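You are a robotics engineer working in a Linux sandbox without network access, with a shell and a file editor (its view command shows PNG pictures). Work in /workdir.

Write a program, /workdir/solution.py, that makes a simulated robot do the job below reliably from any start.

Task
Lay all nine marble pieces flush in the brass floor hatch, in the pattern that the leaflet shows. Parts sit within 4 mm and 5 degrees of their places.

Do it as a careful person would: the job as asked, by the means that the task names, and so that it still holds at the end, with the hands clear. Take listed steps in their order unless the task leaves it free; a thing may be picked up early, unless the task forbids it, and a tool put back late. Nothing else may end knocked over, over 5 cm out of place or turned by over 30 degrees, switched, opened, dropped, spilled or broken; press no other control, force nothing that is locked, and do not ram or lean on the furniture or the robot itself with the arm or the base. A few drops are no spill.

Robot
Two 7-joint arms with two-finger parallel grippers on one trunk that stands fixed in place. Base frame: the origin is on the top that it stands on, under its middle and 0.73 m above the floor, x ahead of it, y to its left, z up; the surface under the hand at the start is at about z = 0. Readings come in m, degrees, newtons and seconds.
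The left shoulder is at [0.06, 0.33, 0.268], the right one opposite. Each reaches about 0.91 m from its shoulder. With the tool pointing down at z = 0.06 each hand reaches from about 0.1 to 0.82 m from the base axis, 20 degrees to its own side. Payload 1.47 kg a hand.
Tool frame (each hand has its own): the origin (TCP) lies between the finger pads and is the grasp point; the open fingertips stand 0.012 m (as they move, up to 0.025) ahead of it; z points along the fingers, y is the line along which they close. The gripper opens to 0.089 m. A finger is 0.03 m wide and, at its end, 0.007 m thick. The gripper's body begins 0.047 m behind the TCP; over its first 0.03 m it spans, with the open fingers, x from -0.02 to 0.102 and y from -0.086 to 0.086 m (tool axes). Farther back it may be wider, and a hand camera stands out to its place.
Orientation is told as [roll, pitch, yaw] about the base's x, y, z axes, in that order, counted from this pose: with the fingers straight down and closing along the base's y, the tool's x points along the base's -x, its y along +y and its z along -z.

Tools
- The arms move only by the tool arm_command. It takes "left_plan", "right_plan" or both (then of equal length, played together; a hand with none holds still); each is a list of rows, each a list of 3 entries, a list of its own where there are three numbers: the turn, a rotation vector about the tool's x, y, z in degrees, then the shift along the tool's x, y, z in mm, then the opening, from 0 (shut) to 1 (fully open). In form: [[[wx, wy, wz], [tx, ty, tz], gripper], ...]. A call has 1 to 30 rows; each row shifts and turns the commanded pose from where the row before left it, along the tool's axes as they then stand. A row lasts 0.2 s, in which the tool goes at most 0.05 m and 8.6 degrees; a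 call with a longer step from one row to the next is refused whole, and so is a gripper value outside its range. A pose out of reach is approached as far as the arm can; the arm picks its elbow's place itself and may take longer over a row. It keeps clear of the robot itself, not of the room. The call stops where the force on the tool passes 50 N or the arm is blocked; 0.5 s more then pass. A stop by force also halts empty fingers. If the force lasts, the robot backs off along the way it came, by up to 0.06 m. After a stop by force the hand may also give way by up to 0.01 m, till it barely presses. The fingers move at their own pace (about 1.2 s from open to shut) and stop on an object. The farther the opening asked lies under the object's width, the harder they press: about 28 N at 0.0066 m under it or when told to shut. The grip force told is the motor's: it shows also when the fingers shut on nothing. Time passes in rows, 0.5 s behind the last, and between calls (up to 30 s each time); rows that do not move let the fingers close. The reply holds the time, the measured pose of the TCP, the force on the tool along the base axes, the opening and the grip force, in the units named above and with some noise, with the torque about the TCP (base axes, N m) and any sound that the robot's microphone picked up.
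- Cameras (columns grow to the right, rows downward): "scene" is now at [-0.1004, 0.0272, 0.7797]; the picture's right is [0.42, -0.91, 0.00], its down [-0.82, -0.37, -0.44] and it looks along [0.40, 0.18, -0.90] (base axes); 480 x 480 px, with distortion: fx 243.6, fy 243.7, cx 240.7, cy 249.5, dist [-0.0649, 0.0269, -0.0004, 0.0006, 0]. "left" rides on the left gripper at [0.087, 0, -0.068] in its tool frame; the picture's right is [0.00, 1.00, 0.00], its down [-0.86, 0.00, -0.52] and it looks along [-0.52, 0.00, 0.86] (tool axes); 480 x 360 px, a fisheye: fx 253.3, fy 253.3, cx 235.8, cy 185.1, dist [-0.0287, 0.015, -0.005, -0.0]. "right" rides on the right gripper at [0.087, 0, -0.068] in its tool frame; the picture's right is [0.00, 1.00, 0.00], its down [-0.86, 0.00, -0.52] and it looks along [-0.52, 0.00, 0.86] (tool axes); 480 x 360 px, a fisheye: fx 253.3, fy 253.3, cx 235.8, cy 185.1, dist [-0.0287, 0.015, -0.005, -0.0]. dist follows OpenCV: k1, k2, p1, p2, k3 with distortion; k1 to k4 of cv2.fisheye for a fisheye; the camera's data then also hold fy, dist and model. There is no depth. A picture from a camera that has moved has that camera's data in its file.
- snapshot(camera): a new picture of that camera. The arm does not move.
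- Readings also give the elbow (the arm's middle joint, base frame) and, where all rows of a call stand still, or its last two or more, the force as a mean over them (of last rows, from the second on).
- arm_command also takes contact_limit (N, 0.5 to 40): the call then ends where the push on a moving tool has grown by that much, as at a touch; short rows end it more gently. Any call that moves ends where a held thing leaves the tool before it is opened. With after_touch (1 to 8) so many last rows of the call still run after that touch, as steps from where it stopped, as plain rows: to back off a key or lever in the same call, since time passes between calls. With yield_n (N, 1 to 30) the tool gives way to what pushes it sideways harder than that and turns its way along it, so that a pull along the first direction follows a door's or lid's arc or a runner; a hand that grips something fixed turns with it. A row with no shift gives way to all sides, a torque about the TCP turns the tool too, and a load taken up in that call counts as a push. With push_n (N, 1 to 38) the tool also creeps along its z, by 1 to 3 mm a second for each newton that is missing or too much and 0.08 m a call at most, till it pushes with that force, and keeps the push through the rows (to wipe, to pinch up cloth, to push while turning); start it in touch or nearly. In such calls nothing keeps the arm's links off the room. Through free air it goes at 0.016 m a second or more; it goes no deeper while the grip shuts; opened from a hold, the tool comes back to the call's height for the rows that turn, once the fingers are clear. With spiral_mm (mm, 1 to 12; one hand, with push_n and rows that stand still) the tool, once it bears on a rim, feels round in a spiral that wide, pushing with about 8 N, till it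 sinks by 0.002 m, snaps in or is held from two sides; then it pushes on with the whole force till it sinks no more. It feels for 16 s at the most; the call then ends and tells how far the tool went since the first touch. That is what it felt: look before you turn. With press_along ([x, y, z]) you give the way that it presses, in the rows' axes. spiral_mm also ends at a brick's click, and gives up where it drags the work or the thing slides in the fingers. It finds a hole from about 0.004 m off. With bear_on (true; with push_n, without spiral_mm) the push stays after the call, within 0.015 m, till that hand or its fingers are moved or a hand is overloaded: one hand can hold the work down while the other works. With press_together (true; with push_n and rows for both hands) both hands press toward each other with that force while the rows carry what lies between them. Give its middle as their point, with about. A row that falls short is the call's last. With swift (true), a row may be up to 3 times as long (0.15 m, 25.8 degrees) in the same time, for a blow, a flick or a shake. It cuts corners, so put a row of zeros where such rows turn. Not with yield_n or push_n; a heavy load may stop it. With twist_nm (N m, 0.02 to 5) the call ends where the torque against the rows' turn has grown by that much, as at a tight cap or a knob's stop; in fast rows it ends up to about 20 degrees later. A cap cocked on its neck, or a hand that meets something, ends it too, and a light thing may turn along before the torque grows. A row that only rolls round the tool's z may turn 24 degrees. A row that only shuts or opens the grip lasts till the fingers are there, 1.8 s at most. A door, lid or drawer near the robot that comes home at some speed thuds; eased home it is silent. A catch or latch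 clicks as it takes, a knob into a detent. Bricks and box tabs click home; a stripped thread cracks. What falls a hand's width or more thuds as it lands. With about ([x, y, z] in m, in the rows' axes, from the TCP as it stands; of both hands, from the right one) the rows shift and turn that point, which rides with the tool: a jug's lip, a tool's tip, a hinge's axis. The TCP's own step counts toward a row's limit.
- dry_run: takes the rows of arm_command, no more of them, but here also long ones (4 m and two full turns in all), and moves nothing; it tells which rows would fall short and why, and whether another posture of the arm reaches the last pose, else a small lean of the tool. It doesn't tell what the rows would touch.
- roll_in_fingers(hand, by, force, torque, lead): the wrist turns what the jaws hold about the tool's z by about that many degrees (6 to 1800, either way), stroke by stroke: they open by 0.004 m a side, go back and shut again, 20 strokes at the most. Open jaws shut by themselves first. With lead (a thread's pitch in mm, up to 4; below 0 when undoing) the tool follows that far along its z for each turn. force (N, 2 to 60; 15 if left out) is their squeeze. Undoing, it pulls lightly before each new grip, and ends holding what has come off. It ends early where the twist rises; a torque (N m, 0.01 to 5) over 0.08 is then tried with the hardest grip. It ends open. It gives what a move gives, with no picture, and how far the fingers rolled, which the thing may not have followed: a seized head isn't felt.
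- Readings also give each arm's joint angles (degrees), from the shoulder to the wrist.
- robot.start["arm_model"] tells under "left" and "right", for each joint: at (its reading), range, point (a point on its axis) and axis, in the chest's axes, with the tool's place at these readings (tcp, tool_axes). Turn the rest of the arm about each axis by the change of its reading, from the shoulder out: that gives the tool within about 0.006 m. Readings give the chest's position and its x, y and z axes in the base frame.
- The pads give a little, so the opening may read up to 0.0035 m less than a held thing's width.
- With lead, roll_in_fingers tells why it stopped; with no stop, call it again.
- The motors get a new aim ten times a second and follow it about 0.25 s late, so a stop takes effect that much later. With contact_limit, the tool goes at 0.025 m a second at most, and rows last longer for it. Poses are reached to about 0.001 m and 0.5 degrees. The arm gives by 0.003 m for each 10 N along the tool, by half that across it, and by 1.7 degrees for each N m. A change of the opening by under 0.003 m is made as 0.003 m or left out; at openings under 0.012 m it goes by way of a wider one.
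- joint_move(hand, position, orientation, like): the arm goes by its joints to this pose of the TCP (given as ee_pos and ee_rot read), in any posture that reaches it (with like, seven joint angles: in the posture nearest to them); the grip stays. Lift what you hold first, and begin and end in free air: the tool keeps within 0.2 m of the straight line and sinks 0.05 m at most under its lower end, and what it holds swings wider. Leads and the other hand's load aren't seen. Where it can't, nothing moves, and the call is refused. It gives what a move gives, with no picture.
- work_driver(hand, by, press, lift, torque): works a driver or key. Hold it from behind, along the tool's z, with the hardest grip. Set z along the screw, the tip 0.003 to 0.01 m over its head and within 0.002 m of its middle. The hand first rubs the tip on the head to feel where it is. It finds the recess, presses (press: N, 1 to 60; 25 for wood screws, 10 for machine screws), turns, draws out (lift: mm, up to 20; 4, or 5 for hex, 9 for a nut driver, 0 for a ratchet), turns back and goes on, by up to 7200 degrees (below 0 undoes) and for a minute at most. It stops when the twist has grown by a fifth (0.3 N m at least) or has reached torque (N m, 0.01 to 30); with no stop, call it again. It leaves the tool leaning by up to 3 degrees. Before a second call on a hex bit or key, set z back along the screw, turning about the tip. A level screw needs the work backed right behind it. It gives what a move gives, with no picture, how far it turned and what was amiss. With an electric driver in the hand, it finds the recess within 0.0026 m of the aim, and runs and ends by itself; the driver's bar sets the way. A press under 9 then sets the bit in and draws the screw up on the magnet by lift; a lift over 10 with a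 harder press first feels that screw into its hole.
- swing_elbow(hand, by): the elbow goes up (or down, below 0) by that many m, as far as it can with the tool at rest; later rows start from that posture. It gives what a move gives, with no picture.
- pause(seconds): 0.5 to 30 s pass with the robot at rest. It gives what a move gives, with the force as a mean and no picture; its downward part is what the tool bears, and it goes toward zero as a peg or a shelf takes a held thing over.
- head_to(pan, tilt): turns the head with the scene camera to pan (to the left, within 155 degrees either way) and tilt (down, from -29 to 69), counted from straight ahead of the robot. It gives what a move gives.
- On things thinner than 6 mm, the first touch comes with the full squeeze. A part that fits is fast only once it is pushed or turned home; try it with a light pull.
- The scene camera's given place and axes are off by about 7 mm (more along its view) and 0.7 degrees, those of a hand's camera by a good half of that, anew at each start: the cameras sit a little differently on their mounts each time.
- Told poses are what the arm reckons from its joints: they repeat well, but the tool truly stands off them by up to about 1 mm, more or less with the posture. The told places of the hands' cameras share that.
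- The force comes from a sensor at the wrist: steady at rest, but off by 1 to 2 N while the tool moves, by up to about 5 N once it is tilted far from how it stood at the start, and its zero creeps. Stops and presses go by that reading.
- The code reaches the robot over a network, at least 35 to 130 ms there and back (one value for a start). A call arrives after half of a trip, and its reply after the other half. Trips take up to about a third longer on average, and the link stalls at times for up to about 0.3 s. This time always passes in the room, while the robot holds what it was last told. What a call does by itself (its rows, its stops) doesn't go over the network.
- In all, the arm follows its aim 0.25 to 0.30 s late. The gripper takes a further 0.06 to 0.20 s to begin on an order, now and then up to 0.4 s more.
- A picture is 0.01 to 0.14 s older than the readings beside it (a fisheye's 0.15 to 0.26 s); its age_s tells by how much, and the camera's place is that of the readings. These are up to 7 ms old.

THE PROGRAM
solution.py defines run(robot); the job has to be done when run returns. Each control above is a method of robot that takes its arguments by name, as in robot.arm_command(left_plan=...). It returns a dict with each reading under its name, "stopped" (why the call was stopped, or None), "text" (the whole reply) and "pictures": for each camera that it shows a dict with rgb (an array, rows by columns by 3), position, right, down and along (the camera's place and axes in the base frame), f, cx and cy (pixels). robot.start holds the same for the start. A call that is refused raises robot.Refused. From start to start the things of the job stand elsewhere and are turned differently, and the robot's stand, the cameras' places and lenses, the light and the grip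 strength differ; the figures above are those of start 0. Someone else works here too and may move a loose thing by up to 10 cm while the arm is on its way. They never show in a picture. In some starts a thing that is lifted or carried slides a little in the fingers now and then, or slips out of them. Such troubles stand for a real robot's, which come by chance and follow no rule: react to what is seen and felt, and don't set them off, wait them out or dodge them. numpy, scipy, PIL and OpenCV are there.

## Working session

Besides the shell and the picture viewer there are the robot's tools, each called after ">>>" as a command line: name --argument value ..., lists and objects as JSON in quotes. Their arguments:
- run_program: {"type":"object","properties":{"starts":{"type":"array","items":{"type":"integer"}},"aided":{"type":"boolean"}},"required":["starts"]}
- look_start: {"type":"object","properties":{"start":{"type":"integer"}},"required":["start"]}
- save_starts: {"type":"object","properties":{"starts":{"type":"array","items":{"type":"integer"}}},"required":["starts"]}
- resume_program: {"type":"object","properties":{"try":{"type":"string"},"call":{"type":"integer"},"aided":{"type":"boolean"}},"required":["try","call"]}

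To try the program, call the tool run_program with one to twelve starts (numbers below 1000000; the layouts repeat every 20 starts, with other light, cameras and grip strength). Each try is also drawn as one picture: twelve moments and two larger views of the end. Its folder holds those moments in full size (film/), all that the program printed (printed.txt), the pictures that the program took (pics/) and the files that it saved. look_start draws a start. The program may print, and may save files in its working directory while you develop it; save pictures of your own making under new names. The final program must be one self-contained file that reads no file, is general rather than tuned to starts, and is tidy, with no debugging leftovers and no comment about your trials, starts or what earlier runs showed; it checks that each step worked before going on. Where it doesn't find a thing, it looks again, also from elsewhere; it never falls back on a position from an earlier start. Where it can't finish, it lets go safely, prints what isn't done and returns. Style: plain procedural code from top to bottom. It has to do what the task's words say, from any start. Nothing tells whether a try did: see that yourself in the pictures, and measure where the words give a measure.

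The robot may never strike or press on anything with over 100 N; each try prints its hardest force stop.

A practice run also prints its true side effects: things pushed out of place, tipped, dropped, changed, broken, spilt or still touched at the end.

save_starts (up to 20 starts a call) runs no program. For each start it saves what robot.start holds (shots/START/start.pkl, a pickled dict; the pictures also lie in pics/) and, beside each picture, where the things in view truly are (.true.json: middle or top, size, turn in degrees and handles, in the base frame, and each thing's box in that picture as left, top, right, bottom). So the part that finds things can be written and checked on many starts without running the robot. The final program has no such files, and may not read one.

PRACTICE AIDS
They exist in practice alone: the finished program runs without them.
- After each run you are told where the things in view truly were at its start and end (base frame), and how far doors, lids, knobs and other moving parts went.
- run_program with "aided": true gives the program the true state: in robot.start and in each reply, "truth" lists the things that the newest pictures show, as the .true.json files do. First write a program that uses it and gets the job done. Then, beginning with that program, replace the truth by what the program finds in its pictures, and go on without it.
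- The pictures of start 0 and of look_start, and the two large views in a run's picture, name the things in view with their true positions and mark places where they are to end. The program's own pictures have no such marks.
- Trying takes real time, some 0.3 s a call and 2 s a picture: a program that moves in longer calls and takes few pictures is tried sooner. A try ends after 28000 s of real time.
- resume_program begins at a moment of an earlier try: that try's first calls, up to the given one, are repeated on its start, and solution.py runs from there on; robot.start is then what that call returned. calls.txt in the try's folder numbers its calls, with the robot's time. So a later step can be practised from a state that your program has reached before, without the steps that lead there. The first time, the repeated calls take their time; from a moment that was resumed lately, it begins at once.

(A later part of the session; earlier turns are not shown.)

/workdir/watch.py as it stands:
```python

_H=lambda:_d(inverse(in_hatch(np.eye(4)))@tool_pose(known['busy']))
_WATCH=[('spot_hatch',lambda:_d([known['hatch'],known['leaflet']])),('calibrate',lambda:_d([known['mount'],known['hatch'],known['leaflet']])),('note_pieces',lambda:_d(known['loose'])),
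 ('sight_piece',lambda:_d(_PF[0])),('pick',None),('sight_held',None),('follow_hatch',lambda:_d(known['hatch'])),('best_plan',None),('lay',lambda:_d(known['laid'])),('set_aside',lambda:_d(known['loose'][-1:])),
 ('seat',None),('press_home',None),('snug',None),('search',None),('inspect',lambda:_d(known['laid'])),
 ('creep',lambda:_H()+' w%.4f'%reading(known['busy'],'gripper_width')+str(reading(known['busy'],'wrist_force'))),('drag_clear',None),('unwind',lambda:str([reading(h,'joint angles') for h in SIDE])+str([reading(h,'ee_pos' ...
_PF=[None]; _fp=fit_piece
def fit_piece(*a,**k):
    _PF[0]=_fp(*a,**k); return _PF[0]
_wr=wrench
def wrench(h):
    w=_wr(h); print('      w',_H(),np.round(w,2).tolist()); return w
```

```bash
cd /workdir && cat > tv <<'E'
#!/bin/bash
# tv RUN START : compact view of the diamond handling
W=250 /workdir/p $1 $2 | grep -E "TRUTH|force on|set_aside|topple|touch|pick |dry|left the|turn_over|upside" | sed -e "s/('[a-ce-z][a-z]*', ([^)]*), [^)]*),\? \?//g" | awk '/ dry /{n++; next} /TRUTH \[\]/{next} {if(n) print "   (" n " dry fails)"; n=0; print}' | cut -c1-${W:-140}
E
chmod +x tv; ./tv 029 119; ./tv 029 114; W=260 ./q 029 119 92 97 | grep -v TRUTH; W=200 ./q 029 119 140 150 | grep -v -E "TRUTH|dry"
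```

```text
   #8 TRUTH [('strip', (0.343, 0.3
#71 pick (left, 4, [0.0 0.0 23.9|y90.0]) -> [-0.6 -0.0 23.9|y90.0 r0.3 p0.0] 
   #73 TRUTH [('diamond', (0.293, 0.02, 0.054), -85.0, 0)]
   (18 dry fails)
   #94 arm_command left [0.2546, -0.0231, 0.0359] w 0.0264 F [-0.2, -1.1, 0.9] the force on the tool passed its limit at 88 N (the readings 
#97 set_aside (left, diamond, [0.0 0.0 23.9|y0.0]) -> None ((diamond, [254.6 -45.1 26.6|y90.1 r0.0 p67.1]))
#101 touch (diamond, [254.6 -40.1 24.6|y0.0 r-90.1 p90.0]) -> left 
#105 topple (8, [-0.0017, 1.0, 0.0]) -> None 
   #108 TRUTH [('diamond', (0.255, -0.018, 0.016), 90.0, 180)]
#121 pick (left, 8, [0.0 0.0 23.9|y90.0]) -> [0.2 0.0 23.6|y90.0 r0.2 p0.0] 
   #123 TRUTH [('diamond', (0.255, -0.019, 0.054), 90.0, 180)]
   (18 dry fails)
#147 set_aside (left, diamond, [0.0 0.0 23.9|y0.0]) -> None ((diamond, [255.8 -44.5 29.7|y90.4 r0.3 p68.4]))
#151 touch (diamond, [255.8 -39.5 27.7|y0.0 r-90.4 p90.0]) -> left 
#155 topple (8, [-0.007, 1.0, 0.0]) -> None 
   #158 TRUTH [('diamond', (0.257, -0.018, 0.016), -91.0, 0)]
#171 pick (left, 8, [0.0 0.0 23.9|y90.0]) -> [-0.3 0.0 23.9|y90.0] 
   #173 TRUTH [('diamond', (0.258, -0.018, 0.054), -92.0, 0)]
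   (18 dry fails)
#197 set_aside (left, diamond, [0.0 0.0 23.9|y0.0]) -> None ((diamond, [255.9 -44.7 27.9|y89.9 r-0.3 p67.7]))
#201 touch (diamond, [255.9 -39.7 25.9|y0.0 r-89.9 p90.0]) -> left 
#205 topple (8, [0.0017, 1.0, 0.0]) -> None 
   #208 TRUTH [('diamond', (0.256, -0.018, 0.016), 90.0, 180)]
#221 pick (left, 8, [0.0 0.0 23.9|y90.0]) -> [-0.1 0.0 23.1|y90.0 r-0.1 p0.0] 
   #223 TRUTH [('diamond', (0.257, -0.018, 0.055), 90.0, 180)]
#230 set_aside (left, diamond, [-0.1 0.0 23.1|y90.0 r-0.1 p0.0]) -> None ((diamond, [254.8 -44.4 16.2|y-0.3 r-0.0 p-0.1]))
   #9 TRUTH [('strip', (0.343,
#69 pick (left, 4, [0.0 0.0 23.9|y0.0]) -> [0.1 0.0 23.7|y0.0 r0.0 p0.2] 
   #71 TRUTH [('diamond', (0.305, -0.045, 0.054), -97.0, 0)]
   (48 dry fails)
#126 set_aside (left, diamond, [0.0 0.0 23.9|y0.0]) -> None ((diamond, [195.4 187.7 18.9|y90.9 r0.7 p67.6]))
   (1 dry fails)
#131 touch (diamond, [195.3 192.7 16.9|y0.0 r-90.9 p90.0]) -> left 
#135 topple (8, [-0.0157, 0.9999, 0.0]) -> None 
#151 pick (left, 8, [0.0 0.0 23.9|y90.0]) -> [-0.4 0.0 23.5|y90.0] 
   #153 TRUTH [('diamond', (0.196, 0.213, 0.055), 2.0, 180)]
   (48 dry fails)
#211 set_aside (left, diamond, [0.0 0.0 23.9|y0.0]) -> None ((diamond, [194.2 187.7 19.3|y89.7 r-0.0 p67.8]))
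   (1 dry fails)
#216 touch (diamond, [194.2 192.7 17.3|y0.0 r-89.7 p90.0]) -> left 
#220 topple (8, [0.0052, 1.0, 0.0]) -> None 
   #223 TRUTH [('diamond', (0.194, 0.214, 0.008), 0.0, 0)]
#236 pick (left, 8, [0.0 0.0 23.9|y90.0]) -> [-1.1 0.0 23.7|y90.0 r-0.2 p0.0] 
   #238 TRUTH [('diamond', (0.194, 0.215, 0.054), 0.0, 0)]
   (48 dry fails)
#296 set_aside (left, diamond, [0.0 0.0 23.9|y0.0]) -> None ((diamond, [194.8 186.5 19.6|y90.3 r0.2 p68.0]))
   (1 dry fails)
#301 touch (diamond, [194.8 191.5 17.6|y0.0 r-90.3 p90.0]) -> left 
#305 topple (8, [-0.0052, 1.0, 0.0]) -> None 
#321 pick (left, 8, [0.0 0.0 23.9|y90.0]) -> [0.3 0.0 23.7|y90.0 r-0.1 p0.0] 
   #323 TRUTH [('diamond', (0.194, 0.211, 0.054), 0.0, 179)]
#330 set_aside (left, diamond, [0.3 0.0 23.7|y90.0 r-0.1 p0.0]) -> None ((diamond, [209.5 171.9 8.2|y0.4 r-0.1 p0.0]))
   #94 arm_command left [0.2546, -0.0231, 0.0359] w 0.0264 F [-0.2, -1.1, 0.9] the force on the tool passed its limit at 88 N (the readings are from after the  []
#94 creep (left, ([254.7 -22.0 30.9|y90.5 r0.5 p68.0]), 2.5, 0.004) -> False [-45.0 -188.7 13.9|y90.4 r0.0 p67.1] w0.0264[-0.2, -1.1, 0.9]
#97 set_aside (left, diamond, [0.0 0.0 23.9|y0.0]) -> None ((diamond, [254.6 -45.1 26.6|y90.1 r0.0 p67.1]))
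   #144 arm_command left [0.2558, -0.0223, 0.0385] w 0.0264 F [0.4, -0.3, -0.3] TOUCH
#144 creep (left, ([255.0 -22.2 30.8|y90.3 r0.2 p68.3]), 2.5, 0.004) -> False [-43.8 -187.9 16.5|y90.7 r0.3 p68.4] w0.0264[0.4, -0.3, -0.3]
#147 set_aside (left, diamond, [0.0 0.0 23.9|y0.0]) -> None ((diamond, [255.8 -44.5 29.7|y90.4 r0.3 p68.4]))
```

```bash
cd /workdir && wc -l src/*.py && cat build.sh && ls
```

```text
  107 src/a_geom.py
  248 src/b_fit.py
  241 src/c_find.py
  293 src/d_move.py
  162 src/e_survey.py
  499 src/f_handle.py
  117 src/g_job.py
 1667 total
#!/bin/bash
cd /workdir; cat src/[a-z]_*.py > solution.py
if [ "$1" = dev ]; then cat watch.py hooks.py >> solution.py; fi
python3 -m py_compile solution.py && wc -l solution.py
__pycache__
boards.pkl
build.sh
cam.py
clean_v23.py
col.pkl
cs.py
dev.py
dims.py
e1.py
e10.py
e2.py
e3.py
e4.py
e5.py
e6.py
e7.py
e8.py
e9.py
ed1.py
ed2.py
ed3.py
ed4.py
ed5.py
ev
ev025.py
feat.pkl
gaps.py
hat.pkl
hat2.pkl
held.pkl
hooks.py
insp.pkl
lint.py
m025.py
mkexp.py
off.py
old
p
pics
probe_base.py
q
runs
shots
sight_new.pkl
sight_old.pkl
solution.py
src
src_bak19
src_bak21
src_bak23
src_bak25
src_bak27
start0
stress.py
sub.py
t1.py
t10.py
t107.py
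t11.py
t12.py
t13.py
t14.py
t15.py
t2.py
t20.py
t21.py
t22.py
t23.py
t24.py
t25.py
t26.py
t27.py
t28.py
t29.py
t3.py
t30.py
t31.py
t32.py
t33.py
t34.py
t35.py
t36.out
t36.py
t37.py
t38.py
t39.py
t4.py
t40.py
t41.py
t41b.py
t42.py
t43.py
t44.py
t5.py
t6.py
t7.py
t8.py
t9.py
tv
v
va.py
vb.py
vc.py
vd.py
watch.py
```

```bash
cd /workdir && cat src/a_geom.py src/b_fit.py
```

```text
"""Lays the nine marble pieces in the brass floor hatch, in the leaflet's order and pattern.

Lengths are in metres, angles in degrees, poses are 4 x 4 matrices in the base frame.
"""
import itertools

import cv2
import numpy as np
from scipy.spatial.transform import Rotation

MM = 0.001
THICK = 16 * MM
BOARD_TOP = 8 * MM
RIM_TOP = 22 * MM
RIM_OUTER = 81 * MM
RIM_INNER = 76 * MM
WALL = 75.3 * MM
STRIP = MM * np.array([[-74.3, -12.2], [74.3, -12.2], [49.9, 12.2], [-49.9, 12.2]])
TILE = MM * np.array([[24.7, 24.7], [-24.7, 24.7], [-24.7, -6.0], [-6.0, -24.7], [24.7, -24.7]])
SQUARE = np.array([[1.0, 1.0], [-1.0, 1.0], [-1.0, -1.0], [1.0, -1.0]])
OUTLINE = {"strip": STRIP, "white": TILE, "black": TILE, "diamond": 13.1 * MM * SQUARE}
WIDTH = {kind: np.ptp(outline[:, 1]) for kind, outline in OUTLINE.items()}
# The leaflet is a tent; this is its printed side, from the middle of its foot.
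LEAFLET = np.array([[0.0, 0.21, 0.0], [0.0, -0.21, 0.0], [0.135, -0.21, 0.265], [0.135, 0.21, 0.265]])


# ---------------------------------------------------------------- poses and outlines

def pose(x=0.0, y=0.0, z=0.0, yaw=0.0, pitch=0.0, roll=0.0):
    T = np.eye(4)
    T[:3, :3] = Rotation.from_euler("xyz", [roll, pitch, yaw], degrees=True).as_matrix()
    T[:3, 3] = x, y, z
    return T


def nudge(step):
    """The pose of a shift (first three numbers) and a rotation vector in radians (last three)."""
    T = np.eye(4)
    T[:3, :3] = Rotation.from_rotvec(step[3:]).as_matrix()
    T[:3, 3] = step[:3]
    return T


def step_of(T):
    return np.concatenate([T[:3, 3], Rotation.from_matrix(T[:3, :3]).as_rotvec()])


def inverse(T):
    return np.linalg.inv(T)


def apply(T, points):
    return points @ T[:3, :3].T + T[:3, 3]


def unit(v):
    return v / np.maximum(np.linalg.norm(v, axis=-1, keepdims=True), 1e-12)


def wrap(angle, period=360):
    return (angle + period / 2) % period - period / 2


def yaw_of(T):
    return np.degrees(np.arctan2(T[1, 0], T[0, 0]))


def level_pose(T, z):
    return pose(T[0, 3], T[1, 3], z, yaw_of(T))


def tilt_of(T):
    return np.degrees(np.arccos(min(1.0, abs(T[2, 2]))))


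def stands(T):
    """Whether a piece in that pose stands on its side."""
    return tilt_of(T) > 70


def apart(a, b):
    """The distance between two poses, seen from above."""
    return np.hypot(*(a - b)[:2, 3])


def at_height(outline, z):
    return np.column_stack([outline, np.full(len(outline), z)])


def corners(kind):
    return np.vstack([at_height(OUTLINE[kind], z) for z in (THICK / 2, -THICK / 2)])


def side_normals(outline):
    along = unit(np.roll(outline, -1, 0) - outline)
    return np.column_stack([along[:, 1], -along[:, 0]])


def along_outline(outline, spacing, margin=0.0):
    """Evenly spaced points on a closed outline, each with the number of its side."""
    points, sides = [], []
    for i, (a, b) in enumerate(zip(outline, np.roll(outline, -1, 0))):
        length = np.linalg.norm(b - a)
        count = max(3, int(length / spacing))
        points.append(a + np.linspace(margin, length - margin, count)[:, None] * (b - a) / length)
        sides += [i] * count
    return np.vstack(points), np.array(sides)


# ---------------------------------------------------------------- edge models

def edge_ring(outline, z, face, spacing, inward=False, tint=(0, 0, 0)):
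    """Rows of (point, direction, normal of the level face, normal of the side face, tint) round an outline.

    The tint is a mix of red, green and blue that has to fall off across the edge, away from the body.
    """
    points, sides = along_outline(outline, spacing, 2.5 * MM)
    normal = at_height(side_normals(outline)[sides], 0.0)
    rows = at_height(points, z), np.cross([0, 0, 1], normal), [0, 0, face], -normal if inward else normal, tint
    return np.stack(np.broadcast_arrays(*rows), 1)


def piece_edges(kind):
    """A piece's upper and lower edges; the tiles and the diamond are undercut."""
    spacing = {"strip": 4 * MM, "diamond": 2 * MM}.get(kind, 3 * MM)
    top, bottom = (edge_ring(OUTLINE[kind], face * THICK / 2, face, spacing) for face in (1, -1))
    top[:, 0] -= 0.15 * MM * top[:, 3]
    bottom[:, 0] -= (0.3 if kind == "strip" else 1.0) * MM * bottom[:, 3]
    return np.vstack([top, bottom])


def corner_edges(kind):
    """The short edges that join a piece's top to its underside."""
    normals = at_height(side_normals(OUTLINE[kind]), 0.0)
    return np.array([[[x, y, z], [0, 0, 1], before, after, [0, 0, 0]] for z in np.linspace(-6 * MM, 6 * MM, 7)
                     for (x, y), before, after in zip(OUTLINE[kind], np.roll(normals, 1, 0), normals)])


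def leaflet_edges():
    sheet = pose(pitch=-np.degrees(np.arctan2(LEAFLET[2, 2], LEAFLET[2, 0])))[:3, :3]
    return edge_ring((LEAFLET @ sheet)[:, :2], 0.0, 1, 10 * MM) @ sheet.T


EDGES = {kind: piece_edges(kind) for kind in OUTLINE}
EDGES["leaflet"] = leaflet_edges()
BRASS_TINT = (0, 2, -1)
EDGES["hatch"] = np.vstack([edge_ring(RIM_OUTER * SQUARE, 0.0, 1, 5 * MM, tint=BRASS_TINT),
                            edge_ring(RIM_INNER * SQUARE, 0.0, 1, 5 * MM, inward=True, tint=BRASS_TINT),
                            edge_ring(RIM_OUTER * SQUARE, -RIM_TOP, -1, 10 * MM)])


# ---------------------------------------------------------------- pictures

def to_pixels(view, points):
    """Projects base frame points through the view's lens."""
    local = (points - view["pose"][:3, 3]) @ view["pose"][:3, :3]
    x, y, z = local[..., 0], local[..., 1], local[..., 2]
    k = view["dist"]
    if view["model"] == "fisheye":
        radius = np.maximum(np.hypot(x, y), 1e-9)
        angle = np.minimum(np.arctan2(radius, z), np.pi / 2)
        a2 = angle * angle
        scale = angle * (1 + a2 * (k[0] + a2 * (k[1] + a2 * (k[2] + a2 * k[3])))) / radius
        u, v = x * scale, y * scale
    else:
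        a, b = x / np.maximum(z, 1e-3), y / np.maximum(z, 1e-3)
        r2 = a * a + b * b
        scale = 1 + r2 * (k[0] + r2 * (k[1] + r2 * k[4]))
        u = a * scale + 2 * k[2] * a * b + k[3] * (r2 + 2 * a * a)
        v = b * scale + 2 * k[3] * a * b + k[2] * (r2 + 2 * b * b)
    return np.stack([view["f"] * u + view["cx"], view["fy"] * v + view["cy"]], -1)


def sample(image, pixels, how=cv2.INTER_LINEAR):
    flat = np.clip(pixels, -999, 9999).astype(np.float32).reshape(len(pixels), -1, 2)
    return cv2.remap(image, flat, None, how).reshape(pixels.shape[:-1] + image.shape[2:])


def cover(view, points, margin=3):
    """The view with the convex body spanned by the points blanked out."""
    pairs = points[:, None, None] + np.linspace(0, 1, 5)[:, None] * (points[None, :, None] - points[:, None, None])
    hull = cv2.convexHull(np.round(to_pixels(view, pairs.reshape(-1, 3))).astype(np.int32))
    clear = view["clear"].copy()
    cv2.fillConvexPoly(clear, hull, 0)
    cv2.polylines(clear, [hull], True, 0, 2 * margin)
    return dict(view, clear=clear)


def fingertip_reach(width):
    """How far the fingertips stand ahead of the TCP; the jaws swing on 55 mm links."""
    return np.sqrt((55 * MM) ** 2 - ((width - 19 * MM) / 2) ** 2) - 30 * MM


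def box(xs, ys, zs):
    return np.array([[x, y, z] for x in xs for y in ys for z in zs])


def finger_boxes(width):
    """Boxes in the tool frame round each finger's pad and round its knuckle."""
    tip, boxes = fingertip_reach(width), []
    for side in (1, -1):
        inner = side * width / 2
        boxes.append(np.vstack([box([-16 * MM, 16 * MM], [inner, inner + side * thick], [tip - back])
                                for thick, back in MM * np.array([(8, 0), (11, 8), (11, 40)])]))
        boxes.append(np.vstack([box([-18 * MM, 18 * MM], [inner, inner + side * 16 * MM], [tip - 30 * MM]),
                                box([-20 * MM, 20 * MM], [side * 15 * MM, inner + side * 50 * MM], [-47 * MM])]))
    return boxes


def make_view(picture, mount=np.eye(4), tool=None, width=None):
    """A picture with its camera's pose and masks: what the lens shows well, and what of that is clear of fingers."""
    camera = np.eye(4)
    camera[:3, :3] = Rotation.from_matrix(np.column_stack([picture[k] for k in ("right", "down", "along")])).as_matrix()
    camera[:3, 3] = picture["position"]
    rows, columns = picture["rgb"].shape[:2]
    clear = np.zeros((rows, columns), np.uint8)
    clear[4:-4, 4:-4] = 1
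    view = {key: picture[key] for key in ("f", "fy", "cx", "cy", "dist", "model")}
    view.update(pose=camera @ mount, image=picture["rgb"].astype(np.float32), lens=clear, clear=clear, tool=tool)
    if tool is not None:
        v, u = np.mgrid[:rows, :columns]
        clear[(np.hypot(u - view["cx"], v - view["cy"]) > 245) | (v > rows - 30)] = 0
        for body in finger_boxes(width):
            view = cover(view, apply(tool, body), 4)
    return view


# ---------------------------------------------------------------- fitting a model to edges

PROFILE_STEP = 0.5


def trace(view, edges, T, reach):
    """Looks across each visible model edge.

    Gives the edge strength at offsets of -reach to reach pixels, and how many pixels the edge
    moves for a small step of the model's pose and of the camera's pose.
    """
    points = apply(T, edges[:, 0])
    to_eye = unit(view["pose"][:3, 3] - points) @ T[:3, :3]
    level, side = (to_eye * edges[:, 2]).sum(1), (to_eye * edges[:, 3]).sum(1)
    pixels = to_pixels(view, points)
    seen = ((level > 0) | (side > 0.12)) & (sample(view["clear"], pixels[:, None], cv2.INTER_NEAREST)[:, 0] > 0)
    if not seen.any():
        return np.zeros((0, int(2 * reach / PROFILE_STEP) + 1)), np.zeros((0, 6)), np.zeros((0, 6)), edges[:0]
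    points, pixels, edges = points[seen], pixels[seen], edges[seen]
    slope = np.stack([to_pixels(view, points + 1e-4 * axis) - pixels for axis in T[:3, :3].T], 2) / 1e-4
    tangent = unit(np.einsum("nij,nj->ni", slope, edges[:, 1]))
    normal = tangent[:, ::-1] * [1, -1]
    normal[np.einsum("ni,nij,nj->n", normal, slope, edges[:, 3]) < 0] *= -1
    offsets = np.arange(-reach - 1, reach + 1.01, PROFILE_STEP)
    grid = (pixels[:, None, None] + offsets[:, None, None] * normal[:, None, None]
            + np.arange(-2, 3)[:, None] * tangent[:, None, None])
    colour = np.sqrt(np.maximum(sample(view["image"], grid, cv2.INTER_CUBIC).mean(2), 0) + 10)
    change = colour[:, 4:] - colour[:, :-4]
    strength = np.linalg.norm(change, axis=2) * (np.einsum("nki,ni->nk", change, edges[:, 4]) <= 0)
    pull = np.einsum("ni,nij->nj", normal, slope)
    by_model = np.hstack([pull, np.cross(edges[:, 0], pull)])
    in_camera = inverse(view["pose"]) @ T
    pull = pull @ in_camera[:3, :3].T
    by_camera = -np.hstack([pull, np.cross(apply(in_camera, edges[:, 0]), pull)])
    return strength, by_model, by_camera, edges


def peaks(strength):
    """The strength at its local maxima, and their offsets in pixels."""
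    before, middle, after = strength[:, :-2], strength[:, 1:-1], strength[:, 2:]
    height = np.where((middle >= before) & (middle > after), middle, 0.0)
    fine = 0.5 * (before - after) / np.minimum(before - 2 * middle + after, -1e-6)
    offset = (np.arange(middle.shape[1]) - middle.shape[1] // 2 + np.clip(fine, -1, 1)) * PROFILE_STEP
    return height, offset


def weight_of(height):
    """Counts a clear edge as 1 and grain as 0."""
    return height ** 2 / (height ** 2 + 0.6 ** 2)


def nearest_edges(strength):
    """For each profile the offset of the edge that belongs to it, and how clear that edge is."""
    height, offset = peaks(strength)
    best = np.argmax(weight_of(height) * np.exp(-offset ** 2 / 4.5), 1)
    rows = np.arange(len(best))
    return offset[rows, best], weight_of(height[rows, best])


def search_step(traces, spread, pixel_tolerance, random):
    """The pose step, among many drawn within the spread, that lays most of the model on edges."""
    height, _ = peaks(np.vstack([t[0] for t in traces]))
    slopes = np.vstack([t[1] for t in traces])
    bins = np.arange(height.shape[1])
    bell = np.exp(-0.5 * ((bins[:, None] - bins) * PROFILE_STEP / pixel_tolerance) ** 2)
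    reward = np.pad((weight_of(height)[:, None, :] * bell).max(2), ((0, 0), (1, 1)))
    rows = np.arange(len(reward))

    def score(steps):
        columns = np.rint(steps @ slopes.T / PROFILE_STEP).astype(int) + reward.shape[1] // 2
        return reward[rows, np.clip(columns, 0, reward.shape[1] - 1)].mean(1) - 0.002 * ((steps / spread) ** 2).sum(1)

    steps = random.normal(size=(1500, 6)) * spread
    steps[0] = 0
    for scale in (0.5, 0.35, 0.25, 0.15, 0.1, 0.05):
        best = steps[np.argsort(-score(steps))[:40]]
        scatter = random.normal(size=(600, 6)) * spread * scale * (random.random((600, 6)) < 0.6)
        steps = np.vstack([best, np.repeat(best, 15, 0) + scatter])
    return steps[np.argmax(score(steps))]


def fit(views, edges, guess, doubt):
    """Fits a model to the views, from a guess with that doubt along and about the model's three axes.

    Gives the pose and the share of the model's visible edges that the pictures bear out.
    """
    spread = np.concatenate([doubt[:3], np.radians(doubt[3:])]) + 1e-6
    random = np.random.default_rng(0)
    T = guess
    for scale, tolerance in ((1.0, 1.5), (0.4, 0.9)):
        slopes = np.vstack([trace(view, edges, T, 1)[1] for view in views])
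        if len(slopes) < 12:
            return guess, 0.0
        reach = int(np.clip(3 * np.linalg.norm(slopes * spread * scale, axis=1).mean(), 3, 30))
        T = T @ nudge(search_step([trace(view, edges, T, reach) for view in views], spread * scale, tolerance, random))
    for _ in range(6):
        traces = [trace(view, edges, T, 3) for view in views]
        slopes = np.vstack([t[1] for t in traces])
        if len(slopes) < 12:
            return guess, 0.0
        offset, clarity = nearest_edges(np.vstack([t[0] for t in traces]))
        weight = clarity / (1 + (offset / 0.6) ** 2)
        drift = step_of(inverse(guess) @ T)
        T = T @ nudge(np.linalg.solve(slopes.T * weight @ slopes + np.diag(1 / spread ** 2),
                                      slopes.T @ (weight * offset) - drift / spread ** 2))
    return T, float(np.mean(clarity * np.exp(-offset ** 2 / 2)))


def fit_mount(views, hatch):
    """Finds how a hand camera truly sits on its mount, and the hatch's pose, from several views of the hatch."""
    spread = np.array([0.02, 0.02, 0.5 * MM, 1e-5, 1e-5, 0.1] + [4 * MM] * 3 + [0.007] * 3)
    mount = np.eye(4)
    for _ in range(3):
        rows, wanted = [], []
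        for view in (dict(view, pose=view["pose"] @ mount) for view in views):
            T, support = fit([view], EDGES["hatch"], hatch, [4 * MM, 4 * MM, 4 * MM, 0.3, 0.3, 1])
            if support > 0.4:
                strength, by_model, by_camera, _ = trace(view, EDGES["hatch"], T, 3)
                offset, clarity = nearest_edges(strength)
                weight = np.sqrt(clarity / (1 + (offset / 0.6) ** 2))
                rows.append(np.hstack([by_model, by_camera]) * weight[:, None])
                wanted.append((offset + by_model @ step_of(inverse(hatch) @ T) + by_camera @ step_of(mount)) * weight)
        if len(rows) < 3:
            return None
        rows, wanted = np.vstack(rows + [np.diag(3 / spread)]), np.concatenate(wanted + [np.zeros(12)])
        step = np.linalg.lstsq(rows, wanted, rcond=None)[0]
        mount, hatch = nudge(step[6:]), level_pose(hatch @ nudge(step[:6]), RIM_TOP)
    return mount, hatch
```

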